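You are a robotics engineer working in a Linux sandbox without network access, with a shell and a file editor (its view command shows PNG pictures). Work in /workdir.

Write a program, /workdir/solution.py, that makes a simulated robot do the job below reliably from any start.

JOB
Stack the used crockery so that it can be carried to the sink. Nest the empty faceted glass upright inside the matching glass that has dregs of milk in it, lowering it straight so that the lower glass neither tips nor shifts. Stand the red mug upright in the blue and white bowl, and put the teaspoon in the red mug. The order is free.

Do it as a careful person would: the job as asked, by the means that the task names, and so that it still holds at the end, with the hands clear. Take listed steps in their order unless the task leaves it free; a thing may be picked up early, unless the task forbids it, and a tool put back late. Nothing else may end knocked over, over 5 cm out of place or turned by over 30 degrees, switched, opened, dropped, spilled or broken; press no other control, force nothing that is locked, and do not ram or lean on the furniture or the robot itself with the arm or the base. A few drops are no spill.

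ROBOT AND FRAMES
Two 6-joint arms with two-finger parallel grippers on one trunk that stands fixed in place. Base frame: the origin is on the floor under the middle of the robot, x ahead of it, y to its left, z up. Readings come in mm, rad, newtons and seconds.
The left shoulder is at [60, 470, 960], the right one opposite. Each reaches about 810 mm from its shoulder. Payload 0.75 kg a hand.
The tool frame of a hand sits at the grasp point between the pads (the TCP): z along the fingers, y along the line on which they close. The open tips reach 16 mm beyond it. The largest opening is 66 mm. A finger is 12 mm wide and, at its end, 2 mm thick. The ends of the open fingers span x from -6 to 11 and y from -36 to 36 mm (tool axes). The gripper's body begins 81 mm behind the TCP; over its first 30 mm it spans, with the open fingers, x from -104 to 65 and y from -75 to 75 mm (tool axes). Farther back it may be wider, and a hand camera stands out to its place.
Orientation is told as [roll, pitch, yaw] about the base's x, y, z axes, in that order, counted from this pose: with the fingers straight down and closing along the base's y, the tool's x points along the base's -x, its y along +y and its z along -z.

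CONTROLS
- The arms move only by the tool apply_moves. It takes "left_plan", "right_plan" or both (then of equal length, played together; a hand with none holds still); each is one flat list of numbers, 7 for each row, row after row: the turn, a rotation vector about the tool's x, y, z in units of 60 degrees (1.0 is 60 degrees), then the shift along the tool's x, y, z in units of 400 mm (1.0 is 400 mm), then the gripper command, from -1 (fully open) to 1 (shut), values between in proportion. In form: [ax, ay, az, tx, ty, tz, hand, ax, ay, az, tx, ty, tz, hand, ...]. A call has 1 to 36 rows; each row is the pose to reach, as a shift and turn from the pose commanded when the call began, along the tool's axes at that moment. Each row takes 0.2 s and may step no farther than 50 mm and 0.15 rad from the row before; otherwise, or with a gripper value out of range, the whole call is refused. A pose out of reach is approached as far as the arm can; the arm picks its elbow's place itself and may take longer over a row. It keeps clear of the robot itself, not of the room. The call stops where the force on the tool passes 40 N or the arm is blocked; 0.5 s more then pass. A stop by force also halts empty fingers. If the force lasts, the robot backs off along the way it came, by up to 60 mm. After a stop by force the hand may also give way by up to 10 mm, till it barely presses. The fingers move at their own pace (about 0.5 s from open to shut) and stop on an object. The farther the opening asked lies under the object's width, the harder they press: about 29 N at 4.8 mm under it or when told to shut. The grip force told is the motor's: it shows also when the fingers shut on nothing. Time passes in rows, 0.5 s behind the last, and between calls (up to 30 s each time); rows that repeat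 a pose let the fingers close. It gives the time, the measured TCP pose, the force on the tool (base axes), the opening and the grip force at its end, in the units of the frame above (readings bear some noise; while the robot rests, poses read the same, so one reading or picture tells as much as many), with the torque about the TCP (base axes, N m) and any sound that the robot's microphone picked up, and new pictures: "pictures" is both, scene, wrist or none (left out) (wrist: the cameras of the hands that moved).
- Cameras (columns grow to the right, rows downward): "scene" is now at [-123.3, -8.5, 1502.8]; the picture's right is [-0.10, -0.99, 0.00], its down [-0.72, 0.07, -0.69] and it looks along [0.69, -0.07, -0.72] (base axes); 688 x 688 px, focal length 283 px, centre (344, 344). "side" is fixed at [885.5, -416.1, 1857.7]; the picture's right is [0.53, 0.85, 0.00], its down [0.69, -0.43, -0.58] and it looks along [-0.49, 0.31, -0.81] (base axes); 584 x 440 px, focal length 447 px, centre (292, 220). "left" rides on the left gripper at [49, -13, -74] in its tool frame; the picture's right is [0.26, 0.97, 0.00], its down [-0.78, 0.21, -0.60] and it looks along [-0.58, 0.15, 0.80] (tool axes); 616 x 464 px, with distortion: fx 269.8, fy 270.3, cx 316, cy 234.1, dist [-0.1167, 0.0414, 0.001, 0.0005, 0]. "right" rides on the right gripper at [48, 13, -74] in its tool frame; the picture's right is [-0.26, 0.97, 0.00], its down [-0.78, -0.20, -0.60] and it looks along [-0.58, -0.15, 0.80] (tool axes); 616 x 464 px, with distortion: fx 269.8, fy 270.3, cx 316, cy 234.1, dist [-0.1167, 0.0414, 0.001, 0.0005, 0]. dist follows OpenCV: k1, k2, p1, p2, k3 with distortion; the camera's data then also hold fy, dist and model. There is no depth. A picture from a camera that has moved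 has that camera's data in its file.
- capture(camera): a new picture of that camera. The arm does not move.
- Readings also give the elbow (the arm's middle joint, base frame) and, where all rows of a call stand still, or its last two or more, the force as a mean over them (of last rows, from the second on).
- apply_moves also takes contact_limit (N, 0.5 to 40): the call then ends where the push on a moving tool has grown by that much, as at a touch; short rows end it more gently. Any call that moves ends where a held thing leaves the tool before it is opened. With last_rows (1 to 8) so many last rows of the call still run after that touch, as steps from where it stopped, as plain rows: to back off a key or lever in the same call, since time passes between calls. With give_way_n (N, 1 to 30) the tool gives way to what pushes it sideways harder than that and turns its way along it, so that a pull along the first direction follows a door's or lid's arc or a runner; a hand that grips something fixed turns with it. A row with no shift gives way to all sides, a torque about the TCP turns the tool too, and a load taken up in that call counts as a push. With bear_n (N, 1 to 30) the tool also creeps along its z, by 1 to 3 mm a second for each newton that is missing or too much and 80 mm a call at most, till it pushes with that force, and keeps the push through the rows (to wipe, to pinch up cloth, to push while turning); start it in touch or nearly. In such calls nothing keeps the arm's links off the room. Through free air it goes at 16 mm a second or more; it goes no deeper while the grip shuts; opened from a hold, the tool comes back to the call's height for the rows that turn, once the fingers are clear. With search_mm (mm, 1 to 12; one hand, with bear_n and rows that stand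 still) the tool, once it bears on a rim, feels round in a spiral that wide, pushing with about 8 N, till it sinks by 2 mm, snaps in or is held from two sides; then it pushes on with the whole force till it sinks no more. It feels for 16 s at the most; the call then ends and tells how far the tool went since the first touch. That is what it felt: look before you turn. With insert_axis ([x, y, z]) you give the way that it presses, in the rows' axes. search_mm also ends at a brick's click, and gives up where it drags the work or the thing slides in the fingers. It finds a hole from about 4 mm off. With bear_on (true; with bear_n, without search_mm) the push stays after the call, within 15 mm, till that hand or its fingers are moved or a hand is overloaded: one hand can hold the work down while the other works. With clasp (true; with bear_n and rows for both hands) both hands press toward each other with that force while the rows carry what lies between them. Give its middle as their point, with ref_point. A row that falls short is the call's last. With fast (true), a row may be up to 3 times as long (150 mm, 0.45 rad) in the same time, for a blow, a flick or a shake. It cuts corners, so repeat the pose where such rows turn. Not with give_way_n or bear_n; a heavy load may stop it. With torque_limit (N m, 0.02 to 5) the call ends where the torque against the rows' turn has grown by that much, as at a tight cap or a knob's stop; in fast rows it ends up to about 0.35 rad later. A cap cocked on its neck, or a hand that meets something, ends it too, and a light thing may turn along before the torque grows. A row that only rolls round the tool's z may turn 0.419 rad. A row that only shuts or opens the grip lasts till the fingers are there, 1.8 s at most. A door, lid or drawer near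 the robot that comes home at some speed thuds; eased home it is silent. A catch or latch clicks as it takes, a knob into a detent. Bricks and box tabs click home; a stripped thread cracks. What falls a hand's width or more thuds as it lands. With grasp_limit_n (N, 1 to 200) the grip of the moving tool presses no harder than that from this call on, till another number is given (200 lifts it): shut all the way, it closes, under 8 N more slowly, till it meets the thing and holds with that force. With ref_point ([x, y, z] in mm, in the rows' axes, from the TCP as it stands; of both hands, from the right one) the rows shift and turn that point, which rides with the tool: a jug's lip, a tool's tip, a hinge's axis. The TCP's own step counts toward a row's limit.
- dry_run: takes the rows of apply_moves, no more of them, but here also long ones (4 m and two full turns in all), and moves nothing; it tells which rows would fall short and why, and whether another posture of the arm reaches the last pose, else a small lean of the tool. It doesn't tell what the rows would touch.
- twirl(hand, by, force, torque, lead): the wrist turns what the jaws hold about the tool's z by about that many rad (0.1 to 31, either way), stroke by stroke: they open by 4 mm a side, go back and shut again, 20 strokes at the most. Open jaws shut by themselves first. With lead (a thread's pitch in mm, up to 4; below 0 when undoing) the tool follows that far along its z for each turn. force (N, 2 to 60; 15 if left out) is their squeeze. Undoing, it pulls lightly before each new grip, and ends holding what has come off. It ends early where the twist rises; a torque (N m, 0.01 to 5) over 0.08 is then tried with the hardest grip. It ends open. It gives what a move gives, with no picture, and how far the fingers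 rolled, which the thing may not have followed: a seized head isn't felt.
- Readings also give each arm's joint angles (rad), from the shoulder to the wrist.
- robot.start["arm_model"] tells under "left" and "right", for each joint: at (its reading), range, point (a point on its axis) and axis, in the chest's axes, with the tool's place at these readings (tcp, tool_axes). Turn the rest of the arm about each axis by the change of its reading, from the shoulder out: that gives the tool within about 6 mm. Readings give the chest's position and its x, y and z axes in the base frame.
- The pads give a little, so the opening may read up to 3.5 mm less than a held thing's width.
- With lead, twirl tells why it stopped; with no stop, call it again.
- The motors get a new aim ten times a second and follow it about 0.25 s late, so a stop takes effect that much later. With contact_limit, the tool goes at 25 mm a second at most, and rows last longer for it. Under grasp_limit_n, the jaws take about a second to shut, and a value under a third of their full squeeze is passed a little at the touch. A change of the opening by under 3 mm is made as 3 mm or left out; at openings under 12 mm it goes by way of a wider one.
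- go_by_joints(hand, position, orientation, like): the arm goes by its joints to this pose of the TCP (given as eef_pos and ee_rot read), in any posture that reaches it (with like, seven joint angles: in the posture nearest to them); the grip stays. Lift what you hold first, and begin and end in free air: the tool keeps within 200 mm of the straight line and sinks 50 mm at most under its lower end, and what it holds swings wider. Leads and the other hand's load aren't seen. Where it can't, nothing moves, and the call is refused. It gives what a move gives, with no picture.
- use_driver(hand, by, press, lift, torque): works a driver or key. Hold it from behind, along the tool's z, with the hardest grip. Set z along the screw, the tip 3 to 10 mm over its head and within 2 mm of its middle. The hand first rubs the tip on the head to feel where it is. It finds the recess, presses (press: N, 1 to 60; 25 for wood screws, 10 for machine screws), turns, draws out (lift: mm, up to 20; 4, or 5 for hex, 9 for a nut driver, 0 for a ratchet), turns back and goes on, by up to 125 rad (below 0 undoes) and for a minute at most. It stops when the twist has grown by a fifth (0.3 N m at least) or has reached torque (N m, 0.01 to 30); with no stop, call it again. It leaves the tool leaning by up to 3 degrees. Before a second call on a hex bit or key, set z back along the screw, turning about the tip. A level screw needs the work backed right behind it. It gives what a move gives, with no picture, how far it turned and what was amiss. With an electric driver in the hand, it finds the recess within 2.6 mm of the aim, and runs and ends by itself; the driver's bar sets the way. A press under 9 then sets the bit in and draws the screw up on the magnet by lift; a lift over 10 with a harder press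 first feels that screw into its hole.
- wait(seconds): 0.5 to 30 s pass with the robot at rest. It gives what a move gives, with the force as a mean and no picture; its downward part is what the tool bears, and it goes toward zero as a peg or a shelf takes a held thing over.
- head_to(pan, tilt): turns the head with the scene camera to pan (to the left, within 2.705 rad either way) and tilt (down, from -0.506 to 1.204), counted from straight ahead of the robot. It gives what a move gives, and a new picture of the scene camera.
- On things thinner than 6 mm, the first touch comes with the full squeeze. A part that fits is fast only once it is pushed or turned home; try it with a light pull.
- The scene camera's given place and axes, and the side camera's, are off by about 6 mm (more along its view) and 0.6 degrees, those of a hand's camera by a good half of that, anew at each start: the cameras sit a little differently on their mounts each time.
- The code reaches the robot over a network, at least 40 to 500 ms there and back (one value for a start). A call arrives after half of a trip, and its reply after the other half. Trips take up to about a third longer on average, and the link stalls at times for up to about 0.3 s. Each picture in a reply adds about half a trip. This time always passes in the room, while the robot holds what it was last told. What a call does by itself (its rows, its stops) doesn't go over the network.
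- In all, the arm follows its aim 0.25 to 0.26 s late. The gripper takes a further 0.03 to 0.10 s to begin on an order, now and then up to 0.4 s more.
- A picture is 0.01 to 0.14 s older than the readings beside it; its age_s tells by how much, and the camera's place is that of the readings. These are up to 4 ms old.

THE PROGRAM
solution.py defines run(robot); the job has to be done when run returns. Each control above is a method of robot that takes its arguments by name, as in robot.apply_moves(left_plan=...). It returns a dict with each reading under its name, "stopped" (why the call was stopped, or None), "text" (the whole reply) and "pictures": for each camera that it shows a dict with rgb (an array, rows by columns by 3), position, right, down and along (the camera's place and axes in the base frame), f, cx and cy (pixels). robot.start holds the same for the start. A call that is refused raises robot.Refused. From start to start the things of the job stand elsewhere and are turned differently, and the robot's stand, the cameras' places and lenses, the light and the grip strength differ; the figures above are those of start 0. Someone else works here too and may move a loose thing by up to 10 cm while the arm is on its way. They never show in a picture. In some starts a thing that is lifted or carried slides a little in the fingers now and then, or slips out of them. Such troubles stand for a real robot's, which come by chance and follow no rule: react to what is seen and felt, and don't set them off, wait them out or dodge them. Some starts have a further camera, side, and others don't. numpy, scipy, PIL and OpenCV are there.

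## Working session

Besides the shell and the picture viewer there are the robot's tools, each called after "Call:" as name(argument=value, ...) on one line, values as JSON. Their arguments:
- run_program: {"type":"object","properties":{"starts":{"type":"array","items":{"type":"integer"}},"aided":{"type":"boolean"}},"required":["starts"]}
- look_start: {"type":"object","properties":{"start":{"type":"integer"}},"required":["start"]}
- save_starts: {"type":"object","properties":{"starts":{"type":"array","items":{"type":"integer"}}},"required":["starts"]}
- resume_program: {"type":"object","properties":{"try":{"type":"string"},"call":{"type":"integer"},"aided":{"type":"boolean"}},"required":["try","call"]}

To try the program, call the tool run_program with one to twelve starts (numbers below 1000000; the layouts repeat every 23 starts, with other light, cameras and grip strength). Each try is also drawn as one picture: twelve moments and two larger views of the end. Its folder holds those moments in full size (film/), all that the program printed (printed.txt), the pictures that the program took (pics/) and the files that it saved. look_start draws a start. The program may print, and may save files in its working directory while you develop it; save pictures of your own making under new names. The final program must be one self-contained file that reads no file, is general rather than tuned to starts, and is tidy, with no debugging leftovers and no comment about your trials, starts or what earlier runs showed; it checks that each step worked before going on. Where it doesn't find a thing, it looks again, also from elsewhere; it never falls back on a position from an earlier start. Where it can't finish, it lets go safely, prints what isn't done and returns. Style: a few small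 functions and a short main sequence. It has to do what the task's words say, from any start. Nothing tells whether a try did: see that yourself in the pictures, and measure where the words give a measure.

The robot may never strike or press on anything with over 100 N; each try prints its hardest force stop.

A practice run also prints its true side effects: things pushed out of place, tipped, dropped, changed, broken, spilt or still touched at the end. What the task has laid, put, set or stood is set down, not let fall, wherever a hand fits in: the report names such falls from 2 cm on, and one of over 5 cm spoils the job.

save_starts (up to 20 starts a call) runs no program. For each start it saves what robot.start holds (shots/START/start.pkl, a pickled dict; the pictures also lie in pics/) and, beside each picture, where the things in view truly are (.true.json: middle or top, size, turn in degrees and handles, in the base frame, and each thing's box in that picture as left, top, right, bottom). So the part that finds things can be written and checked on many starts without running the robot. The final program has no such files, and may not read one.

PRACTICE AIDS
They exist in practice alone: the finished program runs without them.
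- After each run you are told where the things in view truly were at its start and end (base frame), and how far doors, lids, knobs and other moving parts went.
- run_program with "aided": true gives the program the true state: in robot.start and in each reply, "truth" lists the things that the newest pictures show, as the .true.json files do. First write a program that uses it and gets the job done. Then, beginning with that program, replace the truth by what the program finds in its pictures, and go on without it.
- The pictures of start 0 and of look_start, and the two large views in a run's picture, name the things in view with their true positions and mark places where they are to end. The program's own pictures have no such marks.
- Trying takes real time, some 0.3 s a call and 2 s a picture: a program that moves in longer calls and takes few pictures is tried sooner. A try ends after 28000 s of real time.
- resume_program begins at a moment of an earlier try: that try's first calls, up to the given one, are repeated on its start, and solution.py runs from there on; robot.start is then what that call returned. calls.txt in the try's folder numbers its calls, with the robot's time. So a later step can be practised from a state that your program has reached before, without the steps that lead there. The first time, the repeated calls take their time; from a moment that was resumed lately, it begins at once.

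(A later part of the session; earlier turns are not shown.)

Call:
run_program(starts=[0,7,15,20,22,16], aided=true)

```text
start 0: the program ran to its end; ended at 497 s after 245 calls; force stops 0; side effects: none; picture: runs/012_start0/film.png
truly, at the start (base frame, mm): faceted glass middle [527.0, -132.0, 965.0], turned 124.0 degrees; faceted glass middle [541.0, -402.0, 965.0], turned -56.0 degrees; mug middle [542.0, 7.0, 967.0], turned 81.0 degrees; cereal bowl middle [455.0, 228.0, 954.0], turned 135.0 degrees; teaspoon middle [418.0, 30.0, 927.0], turned 98.0 degrees; black probe middle [645.0, 377.0, 926.0], turned -90.0 degrees; red probe middle [670.0, 377.0, 926.0], turned -90.0 degrees
truly, at the end (base frame, mm): faceted glass middle [541.0, -402.0, 997.0], turned 92.0 degrees; faceted glass middle [541.0, -402.0, 965.0], turned -55.0 degrees; mug middle [451.0, 239.0, 980.0], turned 105.0 degrees; cereal bowl middle [455.0, 228.0, 954.0], turned 136.0 degrees; teaspoon middle [456.0, 231.0, 999.0], turned -131.0 degrees; black probe middle [645.0, 377.0, 926.0], turned -90.0 degrees
truly, parts that move: multimeter dial turns from -90 (shut) to 90 (open) degrees: 0 at the start, 0 to 0 on the way, 0 at the end; tool drawer slides from 0 (shut) to 420 (open) mm: 0 at the start, 0 to 0 on the way, 0 at the end; crockery door turns from 0 (shut) to 100 (open) degrees: 0 at the start, 0 to 0 on the way, 0 at the end; pantry door turns from 0 (shut) to 100 (open) degrees: 0 at the start, 0 to 0 on the way, 0 at the end
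IS_IN v38 teaspoon False 1.0 [487. 400. 920.] yaw 30 tilt 0.0 False
 v39 c188 teaspoon: a=0.94 [484.2 399.8 920. ] yaw 30 tilt 0.0 d [0.7 0.3 0. ] | err [-0.8 -0.2  0. ] true yaw 30.0 tilt 0
 v40 c190 teaspoon: a=0.88 [483.1 400.4 920. ] yaw 29 tilt 0.0 d [-1.1  0.6  0. ] | err [-1.9  0.4  0. ] true yaw 30.0 tilt 0
  located teaspoon [483.1 400.4 920. ] yaw 29 tilt 0.0 | err [-1.9  0.4  0. ] true yaw 30.0 tilt 0
PLAN t393 teaspoon left tilt 5 [-0.2  0.2  1.7 -0.1  1.3 -0.7]  [-0.8  0.4 -0.5  2.   0.7  1.7] [-0.9 -0.1  0.2] 58
 v41 c192 teaspoon: a=0.95 [483.4 399.7 920. ] yaw 30 tilt 0.0 d [ 0.3 -0.7  0. ] | err [-1.6 -0.3  0. ] true yaw 30.0 tilt 0
 v42 c194 teaspoon: a=0.93 [482.7 399.2 920. ] yaw 30 tilt 0.0 d [-0.7 -0.4  0. ] | err [-2.3 -0.8  0. ] true yaw 30.0 tilt 0
   lower c206 left 7.1 gap 27.7 off [-0.1 -0.5] 27:29.3/6 .. 8:10.7/7 6:7.6/6 3:7.0/14 -0:6.9/19 -3:6.9/21 5:7.1/4
 v43 c209 HELD teaspoon: a=0.93 [479.8 400.  935.2] yaw 30 tilt 0.6 hold [-44.3   0.   11.4] chg [0. 0. 0. 0. 0. 0.] | err [-3.2 -0.   0.2] true yaw 29.0 tilt 1
 v38 c209 red mug: a=1.00 [ 444.9  219.7 1030.6] yaw 104 tilt 5.6 d [-0.7  0.1 -0.3] | err [-11.   -1.    2.1] true yaw 105.0 tilt 10
  carried c211 t435 lowest 136 off [-1.2 -2.5] [-0.9  0.3  1.2  1.2  1.7  1.5]
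 v44 c212 HELD teaspoon: a=1.00 [ 454.7  228.2 1122. ] yaw -135 tilt 65.8 hold [-44.3   0.   11.4] chg [0. 0. 0. 0. 0. 0.] | err [1.7 5.2 5. ] true yaw -137.0 tilt 67
  MOVED? v44 red mug False sum -20.4 seen 26 at [0 1]
   lower c234 left 1.2 gap 8.2 off [-0.1  4.6] 119:112.8/6 .. 7:13.8/5 4:11.7/6 1:8.7/5 -2:5.4/6 -5:3.0/5 -8:1.2/8
  let go 8.2 [457.1 234.2 998.1] yaw -130 tilt 66.2
 v45 c240 red mug: a=0.99 [ 443.8  220.3 1031.5] yaw 104 tilt 6.9 d [-1.1  0.7  0.9] | err [-12.1  -0.3   4. ] true yaw 105.0 tilt 10
  IS_IN v45 teaspoon False 0.99 [ 455.9  230.7 1004.9] yaw -135 tilt 66.0 False
 v46 c242 red mug: a=0.98 [ 443.6  220.6 1032. ] yaw -0 tilt 7.8 d [ 0.7 -0.2  0.5] | err [-12.4  -0.    4.5] true yaw 105.0 tilt 10
 v47 c244 red mug: a=0.97 [ 444.6  220.  1031.6] yaw -0 tilt 5.2 d [ 1.  -0.6 -0.4] | err [-11.3  -0.7   4.1] true yaw 105.0 tilt 10
  located red mug [ 444.6  220.  1031.6] yaw 104 tilt 5.2 | err [-11.3  -0.7   4.1] true yaw 105.0 tilt 10
  IS_IN v47 teaspoon True 0.97 [ 455.9  230.7 1004.9] yaw -135 tilt 66.0 [('facet', 541, -402, 997, 1), ('facet', 541, -402, 965, 0), ('mug', 451, 239, 980, 10), ('cerea', 455, 228, 954, 0), ('teasp', 456, 231, 999, 66)]
END t 497.3 calls 245 real 579

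start 7: the program ran to its end; ended at 464 s after 237 calls; force stops 0; side effects: none; picture: runs/012_start7/film.png
truly, at the start (base frame, mm): faceted glass middle [548.0, -246.0, 965.0], turned -18.0 degrees; faceted glass middle [448.0, -396.0, 965.0], turned -158.0 degrees; mug middle [567.0, 11.0, 967.0], turned 72.0 degrees; cereal bowl middle [475.0, 251.0, 954.0], turned -109.0 degrees; teaspoon middle [440.0, -92.0, 927.0], turned -110.0 degrees; black probe middle [645.0, 377.0, 926.0], turned -90.0 degrees; red probe middle [670.0, 377.0, 926.0], turned -90.0 degrees
truly, at the end (base frame, mm): faceted glass middle [448.0, -395.0, 996.0], turned 2.0 degrees; faceted glass middle [448.0, -395.0, 965.0], turned -156.0 degrees; mug middle [482.0, 260.0, 981.0], turned 59.0 degrees; cereal bowl middle [477.0, 249.0, 954.0], turned -107.0 degrees; teaspoon middle [480.0, 255.0, 999.0], turned -170.0 degrees; black probe middle [645.0, 377.0, 926.0], turned -90.0 degrees
truly, parts that move: multimeter dial turns from -90 (shut) to 90 (open) degrees: 0 at the start, 0 to 0 on the way, 0 at the end; tool drawer slides from 0 (shut) to 420 (open) mm: 0 at the start, 0 to 0 on the way, 0 at the end; crockery door turns from 0 (shut) to 100 (open) degrees: 0 at the start, 0 to 0 on the way, 0 at the end
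.6 [447.8 -99.5 919.5] yaw -90 tilt 0.3
 v36 c178 red mug: a=1.00 [ 457.7  249.4 1034.4] yaw 0 tilt 7.4 d [-6.1  2.3  5. ] | err [-14.5   5.7   5.9] true yaw 59.0 tilt 10
 v37 c180 red mug: a=1.00 [ 460.   248.2 1029.4] yaw 1 tilt 10.1 d [ 2.3 -1.3 -4.9] | err [-12.2   4.5   0.9] true yaw 59.0 tilt 10
  located red mug [ 460.   248.2 1029.4] yaw 60 tilt 10.1 | err [-12.2   4.5   0.9] true yaw 59.0 tilt 10
  IS_IN v37 teaspoon False 1.0 [ 447. -100.  920.] yaw -90 tilt 0.0 False
 v38 c182 teaspoon: a=0.87 [ 445.3 -100.8  920. ] yaw -88 tilt 0.0 d [-1.2 -4.8  0. ] | err [-5.7 -0.8  0. ] true yaw -89.0 tilt 0
 v39 c184 teaspoon: a=0.85 [ 445.2 -101.   920. ] yaw -89 tilt 0.0 d [-0.1 -0.2  0. ] | err [-5.8 -1.   0. ] true yaw -89.0 tilt 0
  located teaspoon [ 445.2 -101.   920. ] yaw -89 tilt 0.0 | err [-5.8 -1.   0. ] true yaw -89.0 tilt 0
PLAN t372 teaspoon left tilt -40 [-0.8  0.7  1.  -0.6  0.9  1. ]  [-0.4  0.1 -0.3  1.   1.9 -0.1] [-0.7 -0.5  0.8] 43
 v40 c186 teaspoon: a=0.80 [ 444.7 -101.4  920. ] yaw -89 tilt 0.0 d [-0.5 -0.5  0. ] | err [-6.3 -1.4  0. ] true yaw -89.0 tilt 0
 v41 c188 teaspoon: a=0.77 [ 444.7 -101.3  920. ] yaw -89 tilt 0.0 d [0.  0.1 0. ] | err [-6.3 -1.3  0. ] true yaw -89.0 tilt 0
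   lower c202 left 8.9 gap 28.4 off [ 1.  -0.9] 34:32.1/8 .. 14:12.2/7 11:9.2/6 8:8.8/13 4:8.8/15 1:8.7/14 10:8.9/3
 v42 c205 HELD teaspoon: a=0.77 [ 445.3 -101.7  938.5] yaw -89 tilt 0.8 hold [-30.6   0.   50. ] chg [0. 0. 0. 0. 0. 0.] | err [-6.7 -1.7  0.5] true yaw -89.0 tilt 1
 v37 c205 red mug: a=1.00 [ 459.1  248.5 1029.6] yaw 60 tilt 10.9 d [-0.9  0.3  0.2] | err [-13.1   4.7   1.1] true yaw 59.0 tilt 10
  carried c207 t416 lowest 139 off [-3.  -6.1] [-0.7  0.2  1.   0.5  1.5  2.3]
 v43 c208 HELD teaspoon: a=1.00 [ 469.   245.8 1128.2] yaw -165 tilt 74.5 hold [-30.6   0.   50. ] chg [0. 0. 0. 0. 0. 0.] | err [-4.  -0.2  3.2] true yaw -165.0 tilt 78
  MOVED? v43 red mug False sum 0.0 seen 0 at [-6 -6]
   lower c230 left 1.0 gap 8.0 off [-0.9  1.9] 127:113.1/13 .. 24:13.8/5 20:10.7/6 17:8.6/7 14:5.4/6 11:3.1/6 8:1.0/7
  let go 8.0 [ 471.9  253.1 1001.9] yaw -162 tilt 75.6
 v44 c236 red mug: a=0.98 [ 457.9  248.6 1033. ] yaw 60 tilt 6.7 d [-1.2  0.2  3.4] | err [-14.3   4.9   4.5] true yaw 59.0 tilt 10
  IS_IN v44 teaspoon True 0.98 [ 472.   251.9 1008.9] yaw -165 tilt 75.0 [('facet', 448, -395, 996, 1), ('facet', 448, -395, 965, 0), ('mug', 482, 260, 981, 10), ('cerea', 477, 249, 954, 0), ('teasp', 480, 255, 999, 67)]
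END t 463.4 calls 237 real 530

start 15: the program ran to its end; ended at 924 s after 459 calls; force stops 0; side effects: none; picture: runs/012_start15/film.png
truly, at the start (base frame, mm): faceted glass middle [516.0, -256.0, 965.0], turned 123.0 degrees; faceted glass middle [606.0, -401.0, 965.0], turned 119.0 degrees; mug middle [556.0, 6.0, 967.0], turned 103.0 degrees; cereal bowl middle [455.0, 296.0, 954.0], turned -22.0 degrees; teaspoon middle [438.0, 85.0, 927.0], turned 98.0 degrees; black probe middle [645.0, 377.0, 926.0], turned -90.0 degrees; red probe middle [670.0, 377.0, 926.0], turned -90.0 degrees
truly, at the end (base frame, mm): faceted glass middle [606.0, -399.0, 995.0], turned 96.0 degrees; faceted glass middle [606.0, -400.0, 965.0], turned 118.0 degrees; mug middle [453.0, 302.0, 981.0], turned 100.0 degrees; cereal bowl middle [456.0, 292.0, 954.0], turned -17.0 degrees; teaspoon middle [485.0, 257.0, 1018.0], turned -44.0 degrees; black probe middle [645.0, 377.0, 926.0], turned -90.0 degrees
truly, parts that move: multimeter dial turns from -90 (shut) to 90 (open) degrees: 0 at the start, 0 to 0 on the way, 0 at the end; tool drawer slides from 0 (shut) to 420 (open) mm: 0 at the start, 0 to 0 on the way, 0 at the end
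0.19 None  | err [ 196.7 -521.3  -13.5] true yaw 100.0 tilt 13
 v112 c413 red mug: a=0.26 None  | err [ 123.2 -487.8  -13.5] true yaw 100.0 tilt 13
 v112 c413 red mug: a=0.17 None  | err [ 180.2 -483.3  -13.5] true yaw 100.0 tilt 13
 v112 c413 red mug: a=0.20 None  | err [ 222.2 -513.3  -13.5] true yaw 100.0 tilt 13
 v113 c416 red mug: a=0.16 None  | err [ 216.2 -304.3  -13.5] true yaw 100.0 tilt 13
 v114 c418 red mug: a=0.12 None  | err [180.2  98.2 -13.5] true yaw 100.0 tilt 13
 v115 c420 red mug: a=0.20 None  | err [187.7 143.7 -13.5] true yaw 100.0 tilt 13
 v115 c420 red mug: a=0.26 None  | err [165.2 229.2 -13.5] true yaw 100.0 tilt 13
Trouble: the red mug is nowhere to be seen.
overview red mug [array([479., 301.]), array([ 573., -181.]), array([ 571., -239.])]
 v118 c429 red mug: a=0.27 None  | err [ 211.5 -539.2  -13.5] true yaw 100.0 tilt 13
 v118 c429 red mug: a=0.17 None  | err [ 159.  -495.7  -13.5] true yaw 100.0 tilt 13
 v118 c429 red mug: a=0.27 None  | err [ 148.5 -549.7  -13.5] true yaw 100.0 tilt 13
 v119 c431 red mug: a=0.19 None  | err [ 182.4 -475.4  -13.5] true yaw 100.0 tilt 13
 v119 c431 red mug: a=0.26 None  | err [ 207.9 -551.9  -13.5] true yaw 100.0 tilt 13
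 v119 c431 red mug: a=0.21 None  | err [ 135.9 -508.4  -13.5] true yaw 100.0 tilt 13
 v122 c437 red mug: a=0.20 None  | err [ 121.2 -484.8  -13.5] true yaw 100.0 tilt 13
 v124 c442 red mug: a=0.21 None  | err [ 11.7  35.2 -13.5] true yaw 100.0 tilt 13
 v127 c449 red mug: a=0.16 None  | err [ 162.2 -518.3  -13.5] true yaw 100.0 tilt 13
 v127 c449 red mug: a=0.24 None  | err [ 199.7 -525.8  -13.5] true yaw 100.0 tilt 13
 v127 c449 red mug: a=0.21 None  | err [ 111.2 -503.3  -13.5] true yaw 100.0 tilt 13
 v128 c451 red mug: a=0.16 None  | err [ 181.7 -483.3  -13.5] true yaw 100.0 tilt 13
 v128 c451 red mug: a=0.28 None  | err [ 124.7 -487.8  -13.5] true yaw 100.0 tilt 13
 v128 c451 red mug: a=0.23 None  | err [ 139.7 -402.3  -13.5] true yaw 100.0 tilt 13
 v129 c454 red mug: a=0.16 None  | err [ 216.2 -310.3  -13.5] true yaw 100.0 tilt 13
 v130 c456 red mug: a=0.17 None  | err [178.7  98.2 -13.5] true yaw 100.0 tilt 13
 v131 c458 red mug: a=0.20 None  | err [187.7 142.2 -13.5] true yaw 100.0 tilt 13
 v131 c458 red mug: a=0.31 None  | err [165.2 229.2 -13.5] true yaw 100.0 tilt 13
 v131 c458 red mug: a=0.16 None  | err [213.2 244.2 -13.5] true yaw 100.0 tilt 13
Trouble: the red mug is nowhere to be seen.
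Not done: the teaspoon is not in the red mug.
END t 923.6 calls 459 real 1427

start 20: the program ran to its end; ended at 528 s after 239 calls; force stops 0; side effects: none; picture: runs/012_start20/film.png
truly, at the start (base frame, mm): faceted glass middle [351.0, -197.0, 965.0], turned -139.0 degrees; faceted glass middle [471.0, -397.0, 965.0], turned 24.0 degrees; mug middle [441.0, 113.0, 967.0], turned 89.0 degrees; cereal bowl middle [392.0, 280.0, 954.0], turned 170.0 degrees; teaspoon middle [344.0, 8.0, 927.0], turned 107.0 degrees; black probe middle [545.0, 378.0, 926.0], turned -90.0 degrees; red probe middle [570.0, 378.0, 926.0], turned -90.0 degrees; black test lead middle [584.0, 535.0, 923.0]; red test lead middle [608.0, 495.0, 923.0]; plug fuse middle [619.0, 355.0, 923.0], turned -82.0 degrees; cross-head screwdriver middle [550.0, -220.0, 934.0], turned 86.0 degrees; plug fuse middle [664.0, 380.0, 923.0], turned -82.0 degrees
truly, at the end (base frame, mm): faceted glass middle [471.0, -396.0, 992.0], turned 178.0 degrees; faceted glass middle [471.0, -396.0, 965.0], turned 23.0 degrees; mug middle [392.0, 289.0, 980.0], turned 91.0 degrees; cereal bowl middle [392.0, 279.0, 954.0], turned 172.0 degrees; teaspoon middle [387.0, 265.0, 999.0], turned 70.0 degrees; black probe middle [545.0, 378.0, 926.0], turned -90.0 degrees; red probe middle [570.0, 378.0, 926.0], turned -90.0 degrees; black test lead middle [584.0, 535.0, 923.0]; red test lead middle [608.0, 495.0, 923.0]; hob screw middle [590.0, -560.0, 928.0], turned -90.0 degrees; blanking cap middle [620.0, -430.0, 944.0], turned -90.0 degrees; cross-head screwdriver middle [550.0, -220.0, 934.0], turned 86.0 degrees; gas union middle [620.0, -430.0, 935.0], turned -90.0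 degrees; hob screw middle [586.0, -650.0, 923.0], turned -87.0 degrees; hob screw middle [612.0, -618.0, 923.0], turned 47.0 degrees
truly, parts that move: tool drawer slides from 0 (shut) to 420 (open) mm: 0 at the start, 0 to 0 on the way, 0 at the end; crockery door turns from 0 (shut) to 100 (open) degrees: 0 at the start, 0 to 0 on the way, 0 at the end
12.3/4 8:10.9/5 5:6.8/4 2:6.7/8 -1:6.8/12 5:6.8/5
  let go 8.1 [377.4 -50.  919.1] yaw -30 tilt 0.5
 v39 c179 red mug: a=1.00 [ 390.8  276.4 1033.2] yaw -0 tilt 3.1 d [-0.7  1.6  4.4] | err [-1.6  6.4  5.7] true yaw 91.0 tilt 5
 v40 c181 red mug: a=1.00 [ 391.7  275.2 1028.5] yaw 0 tilt 3.0 d [ 0.9 -1.1 -4.7] | err [-0.7  5.2  1. ] true yaw 91.0 tilt 5
  located red mug [ 391.7  275.2 1028.5] yaw 92 tilt 3.0 | err [-0.7  5.2  1. ] true yaw 91.0 tilt 5
  IS_IN v40 teaspoon False 1.0 [376. -50. 920.] yaw -30 tilt 0.0 False
 v41 c183 teaspoon: a=0.86 [358.7 -48.6 920. ] yaw -30 tilt 0.0 d [ 1.2 -4.1  0. ] | err [-2.3  1.4  0. ] true yaw -29.0 tilt 0
 v42 c185 teaspoon: a=0.85 [360.6 -50.3 920. ] yaw -29 tilt 0.0 d [ 1.8 -1.7  0. ] | err [-0.4 -0.3  0. ] true yaw -29.0 tilt 0
  located teaspoon [360.6 -50.3 920. ] yaw -29 tilt 0.0 | err [-0.4 -0.3  0. ] true yaw -29.0 tilt 0
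PLAN t424 teaspoon left tilt -25 [-1.2  0.5  1.3  0.3  1.  -0.8]  [-0.5  0.2 -0.2  0.8  0.3 -0.3] [-0.4  0.5  0.1] 45
 v43 c187 teaspoon: a=0.91 [359.9 -50.  920. ] yaw -29 tilt 0.0 d [-0.6  0.3  0. ] | err [-1.1  0.   0. ] true yaw -29.0 tilt 0
 v44 c189 teaspoon: a=0.81 [360.5 -50.3 920. ] yaw -29 tilt 0.0 d [ 0.6 -0.3  0. ] | err [-0.5 -0.3  0. ] true yaw -29.0 tilt 0
   lower c202 left 7.9 gap 28.1 off [0.  0.7] 27:27.2/5 .. 10:9.6/5 7:7.9/8 4:7.9/12 1:7.8/17 -2:7.8/18 7:7.9/1
 v45 c205 HELD teaspoon: a=0.81 [361.1 -48.3 935.7] yaw -29 tilt 0.3 hold [-39.2   0.   38.1] chg [0. 0. 0. 0. 0. 0.] | err [ 0.1  0.7 -1.3] true yaw -30.0 tilt 2
 v40 c205 red mug: a=1.00 [ 391.5  275.5 1028.8] yaw 92 tilt 2.9 d [-0.2  0.2  0.3] | err [-0.9  5.5  1.3] true yaw 91.0 tilt 5
  carried c207 t469 lowest 136 off [ 1.6 -2.8] [-0.2  0.1  1.3 -0.7  1.7 -1.7]
 v46 c208 HELD teaspoon: a=1.00 [ 389.   257.6 1121.8] yaw 74 tilt 66.2 hold [-39.2   0.   38.1] chg [0. 0. 0. 0. 0. 0.] | err [-3.  -5.4  3.8] true yaw 71.0 tilt 67
  MOVED? v46 red mug False sum -9.9 seen 13 at [4 1]
   lower c232 left 0.6 gap 8.3 off [-3.6  0. ] 120:109.4/7 .. 16:10.9/3 13:8.9/4 10:6.1/4 7:4.7/4 4:1.8/5 1:0.6/8
  let go 8.3 [385.2 259.8 995.6] yaw 71 tilt 66.4
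 v47 c238 red mug: a=0.97 [ 391.3  275.7 1032.6] yaw 92 tilt 2.5 d [-0.2  0.2  3.8] | err [-1.   5.7  5.1] true yaw 91.0 tilt 5
  IS_IN v47 teaspoon True 0.97 [ 387.4  260.5 1003.1] yaw 75 tilt 66.0 [('facet', 471, -396, 992, 0), ('facet', 471, -396, 965, 0), ('mug', 392, 289, 980, 5), ('cerea', 392, 279, 954, 0), ('teasp', 387, 265, 999, 61)]
END t 527.9 calls 239 real 631

start 22: the program ran to its end; ended at 342 s after 187 calls; force stops 0; side effects: none; picture: runs/012_start22/film.png
truly, at the start (base frame, mm): faceted glass middle [382.0, -254.0, 965.0], turned -117.0 degrees; faceted glass middle [408.0, -407.0, 965.0], turned 86.0 degrees; mug middle [461.0, -100.0, 967.0], turned 97.0 degrees; cereal bowl middle [399.0, 123.0, 954.0], turned -53.0 degrees; teaspoon middle [328.0, -109.0, 927.0], turned 101.0 degrees; black test lead middle [584.0, 435.0, 923.0]; cross-head screwdriver middle [550.0, -320.0, 934.0], turned 86.0 degrees; black probe middle [545.0, 277.0, 926.0], turned -90.0 degrees; red test lead middle [608.0, 395.0, 923.0]; red probe middle [570.0, 277.0, 926.0], turned -90.0 degrees; pliers middle [621.0, -302.0, 928.0], turned -81.0 degrees; spanner middle [575.0, -90.0, 924.0], turned -107.0 degrees
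truly, at the end (base frame, mm): faceted glass middle [408.0, -407.0, 993.0], turned -147.0 degrees; faceted glass middle [408.0, -407.0, 965.0], turned 86.0 degrees; mug middle [404.0, 136.0, 980.0], turned 62.0 degrees; cereal bowl middle [399.0, 123.0, 954.0], turned -53.0 degrees; teaspoon middle [408.0, 126.0, 999.0], turned -140.0 degrees; cross-head screwdriver middle [550.0, -320.0, 934.0], turned 86.0 degrees; black test lead middle [584.0, 435.0, 923.0]; black probe middle [545.0, 277.0, 926.0], turned -90.0 degrees; blanking cap middle [620.0, -530.0, 944.0], turned -90.0 degrees; gas union middle [620.0, -530.0, 935.0], turned -90.0 degrees; red test lead middle [608.0, 395.0, 923.0]; red probe middle [570.0, 277.0, 926.0], turned -90.0 degrees; hob screw middle [590.0, -660.0, 928.0], turned -90.0 degrees; pliers middle [621.0, -302.0, 928.0], turned -81.0 degrees
truly, parts that move: multimeter dial turns from -90 (shut) to 90 (open) degrees: 0 at the start, 0 to 0 on the way, 0 at the end; crockery door turns from 0 (shut) to 100 (open) degrees: 0 at the start, 0 to 0 on the way, 0 at the end
 yaw 101.0 tilt 0
  located teaspoon [ 328.1 -109.8  920. ] yaw 102 tilt 0.0 | err [ 0.1 -0.8  0. ] true yaw 101.0 tilt 0
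PLAN t230 teaspoon right tilt -5 [ 0.8  0.2  1.7  0.2  1.2 -1.1]  [ 2.2  0.2 -0.1 -4.3  0.   3.2] [-0.6 -0.2  1.1] 40
 v30 c132 red mug: a=0.99 [ 386.4  116.5 1027.1] yaw -0 tilt 6.8 d [-1.6 -2.7 -1.7] | err [-8.7 -2.7 -0.4] true yaw 62.0 tilt 6
 v31 c134 red mug: a=0.98 [ 386.8  117.2 1026.2] yaw -0 tilt 6.4 d [ 0.5  0.7 -0.9] | err [-8.2 -2.  -1.3] true yaw 62.0 tilt 6
  located red mug [ 386.8  117.2 1026.2] yaw 60 tilt 6.4 | err [-8.2 -2.  -1.3] true yaw 62.0 tilt 6
 v32 c136 teaspoon: a=0.91 [ 324.1 -108.7  920. ] yaw 102 tilt 0.0 d [2.5 1.6 0. ] | err [-3.9  0.3  0. ] true yaw 101.0 tilt 0
 v33 c138 teaspoon: a=0.86 [ 324.2 -108.1  920. ] yaw 102 tilt 0.0 d [0.1 0.7 0. ] | err [-3.8  0.9  0. ] true yaw 101.0 tilt 0
  located teaspoon [ 324.2 -108.1  920. ] yaw 102 tilt 0.0 | err [-3.8  0.9  0. ] true yaw 101.0 tilt 0
 v34 c140 teaspoon: a=0.87 [ 324.2 -107.2  920. ] yaw 102 tilt 0.0 d [0.  0.9 0. ] | err [-3.8  1.8  0. ] true yaw 101.0 tilt 0
 v35 c142 teaspoon: a=0.87 [ 323.7 -107.2  920. ] yaw 102 tilt 0.0 d [-0.6  0.   0. ] | err [-4.3  1.8  0. ] true yaw 101.0 tilt 0
   lower c155 left 7.4 gap 28.1 off [-1.2 -0.5] 28:30.5/7 .. 6:9.0/7 3:7.2/12 0:7.2/21 -3:7.2/23 -6:7.3/26 3:7.4/5
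 v36 c158 HELD teaspoon: a=0.87 [ 320.5 -108.3  933.5] yaw 102 tilt 0.4 hold [-44.3   0.   20. ] chg [ 0.  0.  0.  0. -0.  0.] | err [-4.5  1.7 -0.5] true yaw 101.0 tilt 3
 v31 c158 red mug: a=0.98 [ 387.   117.3 1026.1] yaw 60 tilt 6.6 d [ 0.2  0.1 -0.1] | err [-8.  -1.9 -1.4] true yaw 62.0 tilt 6
  carried c160 t299 lowest 128 off [-0.8  0.9] [ 1.1  0.5  0.8 -0.5  0.6 -2.6]
 v37 c161 HELD teaspoon: a=0.98 [ 395.7  127.7 1117.8] yaw -134 tilt 74.7 hold [-44.3   0.   20. ] chg [ 0.  0.  0.  0. -0.  0.] | err [-2.3  6.7  4.8] true yaw -138.0 tilt 76
  MOVED? v37 red mug False sum -11.2 seen 14 at [-2  0]
   lower c180 left 17.2 gap 8.2 off [-2.4 -4. ] 135:110.3/8 .. 38:32.4/2 31:27.3/3 25:23.8/4 20:21.8/4 15:19.9/5 21:17.2/-2
  let go 8.2 [ 394.5  124.1 1014.7] yaw -137 tilt 76.4
 v38 c186 red mug: a=0.96 [ 386.7  116.5 1026.8] yaw 60 tilt 6.6 d [-0.4 -0.9  0.7] | err [-8.4 -2.7 -0.7] true yaw 62.0 tilt 6
  IS_IN v38 teaspoon True 0.96 [ 396.5  126.8 1005.4] yaw -135 tilt 75.0 [('facet', 408, -407, 993, 0), ('facet', 408, -407, 965, 0), ('mug', 404, 136, 980, 6), ('cerea', 399, 123, 954, 0), ('teasp', 408, 126, 999, 65)]
END t 341.5 calls 187 real 408

start 16: the program ran to its end; ended at 291 s after 174 calls; force stops 0; side effects: none; picture: runs/012_start16/film.png
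truly, at the start (base frame, mm): faceted glass middle [480.0, -164.0, 965.0], turned 57.0 degrees; faceted glass middle [588.0, -373.0, 965.0], turned -5.0 degrees; mug middle [488.0, 113.0, 967.0], turned 4.0 degrees; cereal bowl middle [455.0, 281.0, 954.0], turned -153.0 degrees; teaspoon middle [359.0, 71.0, 927.0], turned 121.0 degrees; black probe middle [595.0, 428.0, 926.0], turned -90.0 degrees; red probe middle [620.0, 428.0, 926.0], turned -90.0 degrees; hob screw middle [640.0, -510.0, 928.0], turned -90.0 degrees; black test lead middle [634.0, 585.0, 923.0]; hob screw middle [636.0, -600.0, 923.0], turned -87.0 degrees; red test lead middle [658.0, 545.0, 923.0]; blanking cap middle [670.0, -380.0, 944.0], turned -90.0 degrees; hob screw middle [662.0, -568.0, 923.0], turned 47.0 degrees; plug fuse middle [669.0, 405.0, 923.0], turned -82.0 degrees; gas union middle [670.0, -380.0, 935.0], turned -90.0 degrees; cross-head screwdriver middle [600.0, -170.0, 934.0], turned 86.0 degrees
truly, at the end (base frame, mm): faceted glass middle [588.0, -373.0, 994.0], turned 23.0 degrees; faceted glass middle [588.0, -373.0, 965.0], turned -4.0 degrees; mug middle [467.0, 286.0, 980.0], turned 20.0 degrees; cereal bowl middle [455.0, 281.0, 954.0], turned -153.0 degrees; teaspoon middle [464.0, 285.0, 1000.0], turned -163.0 degrees; black probe middle [595.0, 428.0, 926.0], turned -90.0 degrees; red probe middle [620.0, 428.0, 926.0], turned -90.0 degrees; hob screw middle [640.0, -510.0, 928.0], turned -90.0 degrees; black test lead middle [634.0, 585.0, 923.0]
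truly, parts that move: multimeter dial turns from -90 (shut) to 90 (open) degrees: 0 at the start, 0 to 0 on the way, 0 at the end; tool drawer slides from 0 (shut) to 420 (open) mm: 0 at the start, 0 to 0 on the way, 0 at the end; crockery door turns from 0 (shut) to 100 (open) degrees: 0 at the start, 0 to 0 on the way, 0 at the end
88, -373, 965, 0), ('mug', 467, 286, 980, 5), ('cerea', 455, 281, 954, 0), ('teasp', 359, 71, 927, 0)]
 v24 c118 red mug: a=1.00 [ 449.1  281.1 1030.9] yaw -0 tilt 3.2 d [-1.6  0.4  2.5] | err [-0.   1.6  3.4] true yaw 20.0 tilt 5
 v25 c120 red mug: a=1.00 [ 450.2  279.7 1028. ] yaw 0 tilt 3.9 d [ 1.1 -1.3 -2.9] | err [1.1 0.2 0.5] true yaw 20.0 tilt 5
  located red mug [ 450.2  279.7 1028. ] yaw 20 tilt 3.9 | err [1.1 0.2 0.5] true yaw 20.0 tilt 5
  IS_IN v25 teaspoon False 1.0 [361.4  72.  920. ] yaw 120 tilt 0.0 False
 v26 c122 teaspoon: a=0.84 [363.6  70.6 920. ] yaw 120 tilt 0.0 d [ 1.2 -3.8  0. ] | err [ 4.6 -0.4  0. ] true yaw 121.0 tilt 0
 v27 c124 teaspoon: a=0.82 [362.3  70.3 920. ] yaw 121 tilt 0.0 d [-1.3 -0.4  0. ] | err [ 3.3 -0.7  0. ] true yaw 121.0 tilt 0
  located teaspoon [362.3  70.3 920. ] yaw 121 tilt 0.0 | err [ 3.3 -0.7  0. ] true yaw 121.0 tilt 0
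PLAN t206 teaspoon left tilt -5 [-0.9  0.7  1.  -0.1  1.4  0.1]  [-1.5  0.3 -0.2  3.5 -1.6 -1. ] [-0.3  0.   0.5] 33
 v28 c126 teaspoon: a=0.72 [361.3  73.6 920. ] yaw 120 tilt 0.0 d [-1.   3.3  0. ] | err [2.3 2.6 0. ] true yaw 121.0 tilt 0
 v29 c128 teaspoon: a=0.65 [362.4  72.6 920. ] yaw 120 tilt 0.0 d [ 1.1 -1.   0. ] | err [3.4 1.6 0. ] true yaw 121.0 tilt 0
   lower c141 left 7.3 gap 27.6 off [0.1 0.8] 25:23.2/6 .. 13:11.4/7 10:7.9/6 7:6.9/15 4:7.0/17 1:7.0/16 9:7.3/-3
 v30 c144 HELD teaspoon: a=0.65 [360.7  74.4 935. ] yaw 120 tilt 0.4 hold [51.3 -0.  11.5] chg [ 0.  0.  0. -0. -0.  0.] | err [2.7 2.4 0. ] true yaw 120.0 tilt 1
 v25 c144 red mug: a=1.00 [ 451.1  280.  1028.2] yaw 20 tilt 3.6 d [0.9 0.2 0.2] | err [2.  0.5 0.7] true yaw 20.0 tilt 5
  carried c146 t247 lowest 128 off [-1.8 -0.7] [-0.8 -0.1  1.9  1.4  1.1 -1.7]
 v31 c147 HELD teaspoon: a=1.00 [ 462.2  282.7 1117. ] yaw -167 tilt 74.2 hold [51.3 -0.  11.5] chg [ 0.  0.  0. -0. -0.  0.] | err [10.2  0.7  3. ] true yaw -166.0 tilt 74
  MOVED? v31 red mug False sum 0.0 seen 0 at [-6 -6]
   lower c166 left 0.7 gap 8.2 off [1.  0.8] 96:108.0/6 .. 8:16.8/5 4:13.2/5 1:10.4/5 -1:7.0/5 -4:3.8/6 -7:0.7/6
  let go 8.2 [ 464.5  284.  1000.2] yaw -165 tilt 74.5
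 v32 c173 red mug: a=0.97 [ 450.6  280.1 1030.1] yaw 20 tilt 3.2 d [-0.5  0.1  1.9] | err [1.5 0.6 2.6] true yaw 20.0 tilt 5
  IS_IN v32 teaspoon True 0.97 [ 464.   283.4 1007.5] yaw -165 tilt 75.0 [('facet', 588, -373, 994, 1), ('facet', 588, -373, 965, 0), ('mug', 467, 286, 980, 5), ('cerea', 455, 281, 954, 0), ('teasp', 464, 285, 1000, 66)]
END t 291.3 calls 174 real 343
```

```bash
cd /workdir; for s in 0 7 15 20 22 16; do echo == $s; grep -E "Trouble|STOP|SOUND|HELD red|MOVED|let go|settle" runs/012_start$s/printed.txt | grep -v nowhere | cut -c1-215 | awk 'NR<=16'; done
```

```text
== 0
  MOVED? v13 glass with milk False sum -45.4 seen 70 at [ 4 -3]
  let go 4.2 [ 541.4 -400.4 1042.5] yaw -30 tilt 1.0
 v27 c118 HELD red mug: a=1.00 [ 536.5   -9.7 1022.3] yaw 81 tilt 1.5 hold [  5.3 -37.1  10.4] chg [-1.7  1.   4.2 -0.1 -0.6 -1.1] | err [-2.1  4.1  1.8] true yaw 83.0 tilt 7
 v28 c120 HELD red mug: a=1.00 [ 455.1  221.2 1101.3] yaw 105 tilt 0.8 hold [  5.3 -37.5  10.2] chg [ 0.  -0.4 -0.1 -0.2  0.9 -0.3] | err [-3.1  4.4  0.8] true yaw 106.0 tilt 7
  MOVED? v28 bowl False sum 0.0 seen 0 at [-6 -2]
  let go 5.7 [ 454.8  222.2 1027.1] yaw 104 tilt 0.6
  let go 7.4 [487.  401.5 919.6] yaw 30 tilt 0.3
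  MOVED? v44 red mug False sum -20.4 seen 26 at [0 1]
  let go 8.2 [457.1 234.2 998.1] yaw -130 tilt 66.2
== 7
  MOVED? v13 glass with milk False sum -37.5 seen 90 at [ 5 -3]
  let go 3.6 [ 441.8 -393.9 1041.4] yaw 15 tilt 1.2
 v24 c104 HELD red mug: a=1.00 [ 555.1   -6.  1021.4] yaw 73 tilt 2.3 hold [  5.3 -36.6   5.4] chg [-2.7  1.5  0.1 -0.5  2.  -0.4] | err [-2.7  3.3  2.9] true yaw 74.0 tilt 6
 v25 c106 HELD red mug: a=1.00 [ 470.5  244.3 1107.2] yaw 60 tilt 0.2 hold [  5.3 -36.6   5.3] chg [-0.   0.1 -0.1 -0.2  0.2 -0.2] | err [-2.3  1.9  3.7] true yaw 61.0 tilt 4
  MOVED? v25 bowl False sum 0.0 seen 0 at [-6 -6]
  let go 5.2 [ 469.6  244.  1028.4] yaw 60 tilt 0.9
  let go 7.6 [447.8 -99.5 919.5] yaw -90 tilt 0.3
  MOVED? v43 red mug False sum 0.0 seen 0 at [-6 -6]
  let go 8.0 [ 471.9  253.1 1001.9] yaw -162 tilt 75.6
== 15
  MOVED? v13 glass with milk False sum -37.0 seen 90 at [ 2 -2]
Trouble: the empty glass does not come to rest where it should.
  let go 3.7 [ 512.7 -253.3 1010.8] yaw 0 tilt 1.0
  MOVED? v21 glass with milk False sum -33.9 seen 90 at [ 0 -3]
  let go 3.4 [ 599.5 -400.8 1045.9] yaw -14 tilt 0.3
 v31 c146 HELD red mug: a=1.00 [ 562.6  -10.6 1022.8] yaw 105 tilt 1.7 hold [  6.2 -37.7   9.8] chg [-2.1  0.4  4.8 -0.4  0.3 -1.5] | err [5.4 3.6 0.3] true yaw 106.0 tilt 7
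 v32 c149 HELD red mug: a=1.00 [ 460.   288.8 1099.2] yaw 105 tilt 1.3 hold [  6.6 -37.4   9.2] chg [ 0.4  0.3 -0.6 -0.2  1.5  0.2] | err [2.1 4.1 2.7] true yaw 105.0 tilt 8
  MOVED? v32 bowl False sum -4.0 seen 5 at [-1  0]
  let go 5.4 [ 459.3  287.9 1028.4] yaw 105 tilt 1.3
  let go 8.2 [486.5 100.9 920.8] yaw 30 tilt 0.2
  MOVED? v51 red mug False sum -8.0 seen 10 at [-3 -2]
  let go 7.8 [ 465.   277.5 1024.8] yaw 134 tilt 67.1
== 20
Trouble: the empty glass is no longer where it was.
  let go 66.0 None
  MOVED? v19 glass with milk False sum -36.0 seen 90 at [ 2 -4]
  let go 4.1 [ 482.  -396.7 1039.6] yaw -45 tilt 1.1
 v27 c106 HELD red mug: a=1.00 [ 438.8   99.2 1021.3] yaw 93 tilt 4.5 hold [  7.  -37.1   0.3] chg [-1.8  1.   0.5  0.9 -3.7 -0.8] | err [-0.9  0.2 -1.2] true yaw 95.0 tilt 1
 v28 c108 HELD red mug: a=1.00 [ 389.9  273.5 1105.7] yaw 90 tilt 0.5 hold [  7.  -37.1   0.3] chg [-0.1  0.1 -0.   0.   0.4  0. ] | err [-0.4  3.5  1.2] true yaw 91.0 tilt 5
  MOVED? v28 bowl False sum -0.9 seen 2 at [-1  1]
  let go 5.1 [ 390.7  274.1 1028. ] yaw 90 tilt 1.0
  let go 8.1 [377.4 -50.  919.1] yaw -30 tilt 0.5
  MOVED? v46 red mug False sum -9.9 seen 13 at [4 1]
  let go 8.3 [385.2 259.8 995.6] yaw 71 tilt 66.4
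== 22
  MOVED? v13 glass with milk False sum -30.0 seen 90 at [ 1 -4]
  let go 4.0 [ 407.3 -404.4 1039.2] yaw -30 tilt 1.1
 v23 c97 HELD red mug: a=1.00 [ 459.2 -114.7 1021.4] yaw 95 tilt 3.4 hold [ 5.6 37.7  8.5] chg [-2.4 -0.4  3.3  0.9 -2.8  2. ] | err [-1.1  5.2 -1.1] true yaw 94.0 tilt 7
 v24 c99 HELD red mug: a=1.00 [ 389.5  119.2 1098.7] yaw 60 tilt 2.0 hold [ 5.3 37.8  8.4] chg [-0.3  0.1 -0.  -0.2  2.8 -0.2] | err [-6.3 -0.2 -1.8] true yaw 61.0 tilt 8
  MOVED? v24 bowl False sum 0.0 seen 0 at [-6 -6]
  let go 6.3 [ 388.   118.  1026.9] yaw 60 tilt 0.6
  MOVED? v37 red mug False sum -11.2 seen 14 at [-2  0]
  let go 8.2 [ 394.5  124.1 1014.7] yaw -137 tilt 76.4
== 16
  MOVED? v13 glass with milk False sum -44.4 seen 77 at [ 3 -4]
  let go 4.2 [ 591.4 -373.7 1040.2] yaw -30 tilt 1.1
 v21 c90 HELD red mug: a=1.00 [ 472.   115.6 1023.9] yaw 5 tilt 2.0 hold [  5.3 -37.    2.1] chg [-2.8  1.1  1.1 -1.   1.6 -0.8] | err [ 6.7 -0.1  0.4] true yaw 10.0 tilt 2
 v22 c92 HELD red mug: a=1.00 [ 453.3  278.5 1103.1] yaw 15 tilt 0.5 hold [  5.4 -36.8   2.1] chg [ 0.1  0.2 -0.  -0.3 -0.5 -0.1] | err [ 7.2 -0.   0.6] true yaw 20.0 tilt 0
  MOVED? v22 bowl False sum -1.5 seen 4 at [ 6 -5]
  let go 4.8 [ 452.9  279.9 1025.3] yaw 15 tilt 2.3
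  MOVED? v31 red mug False sum 0.0 seen 0 at [-6 -6]
  let go 8.2 [ 464.5  284.  1000.2] yaw -165 tilt 74.5
```

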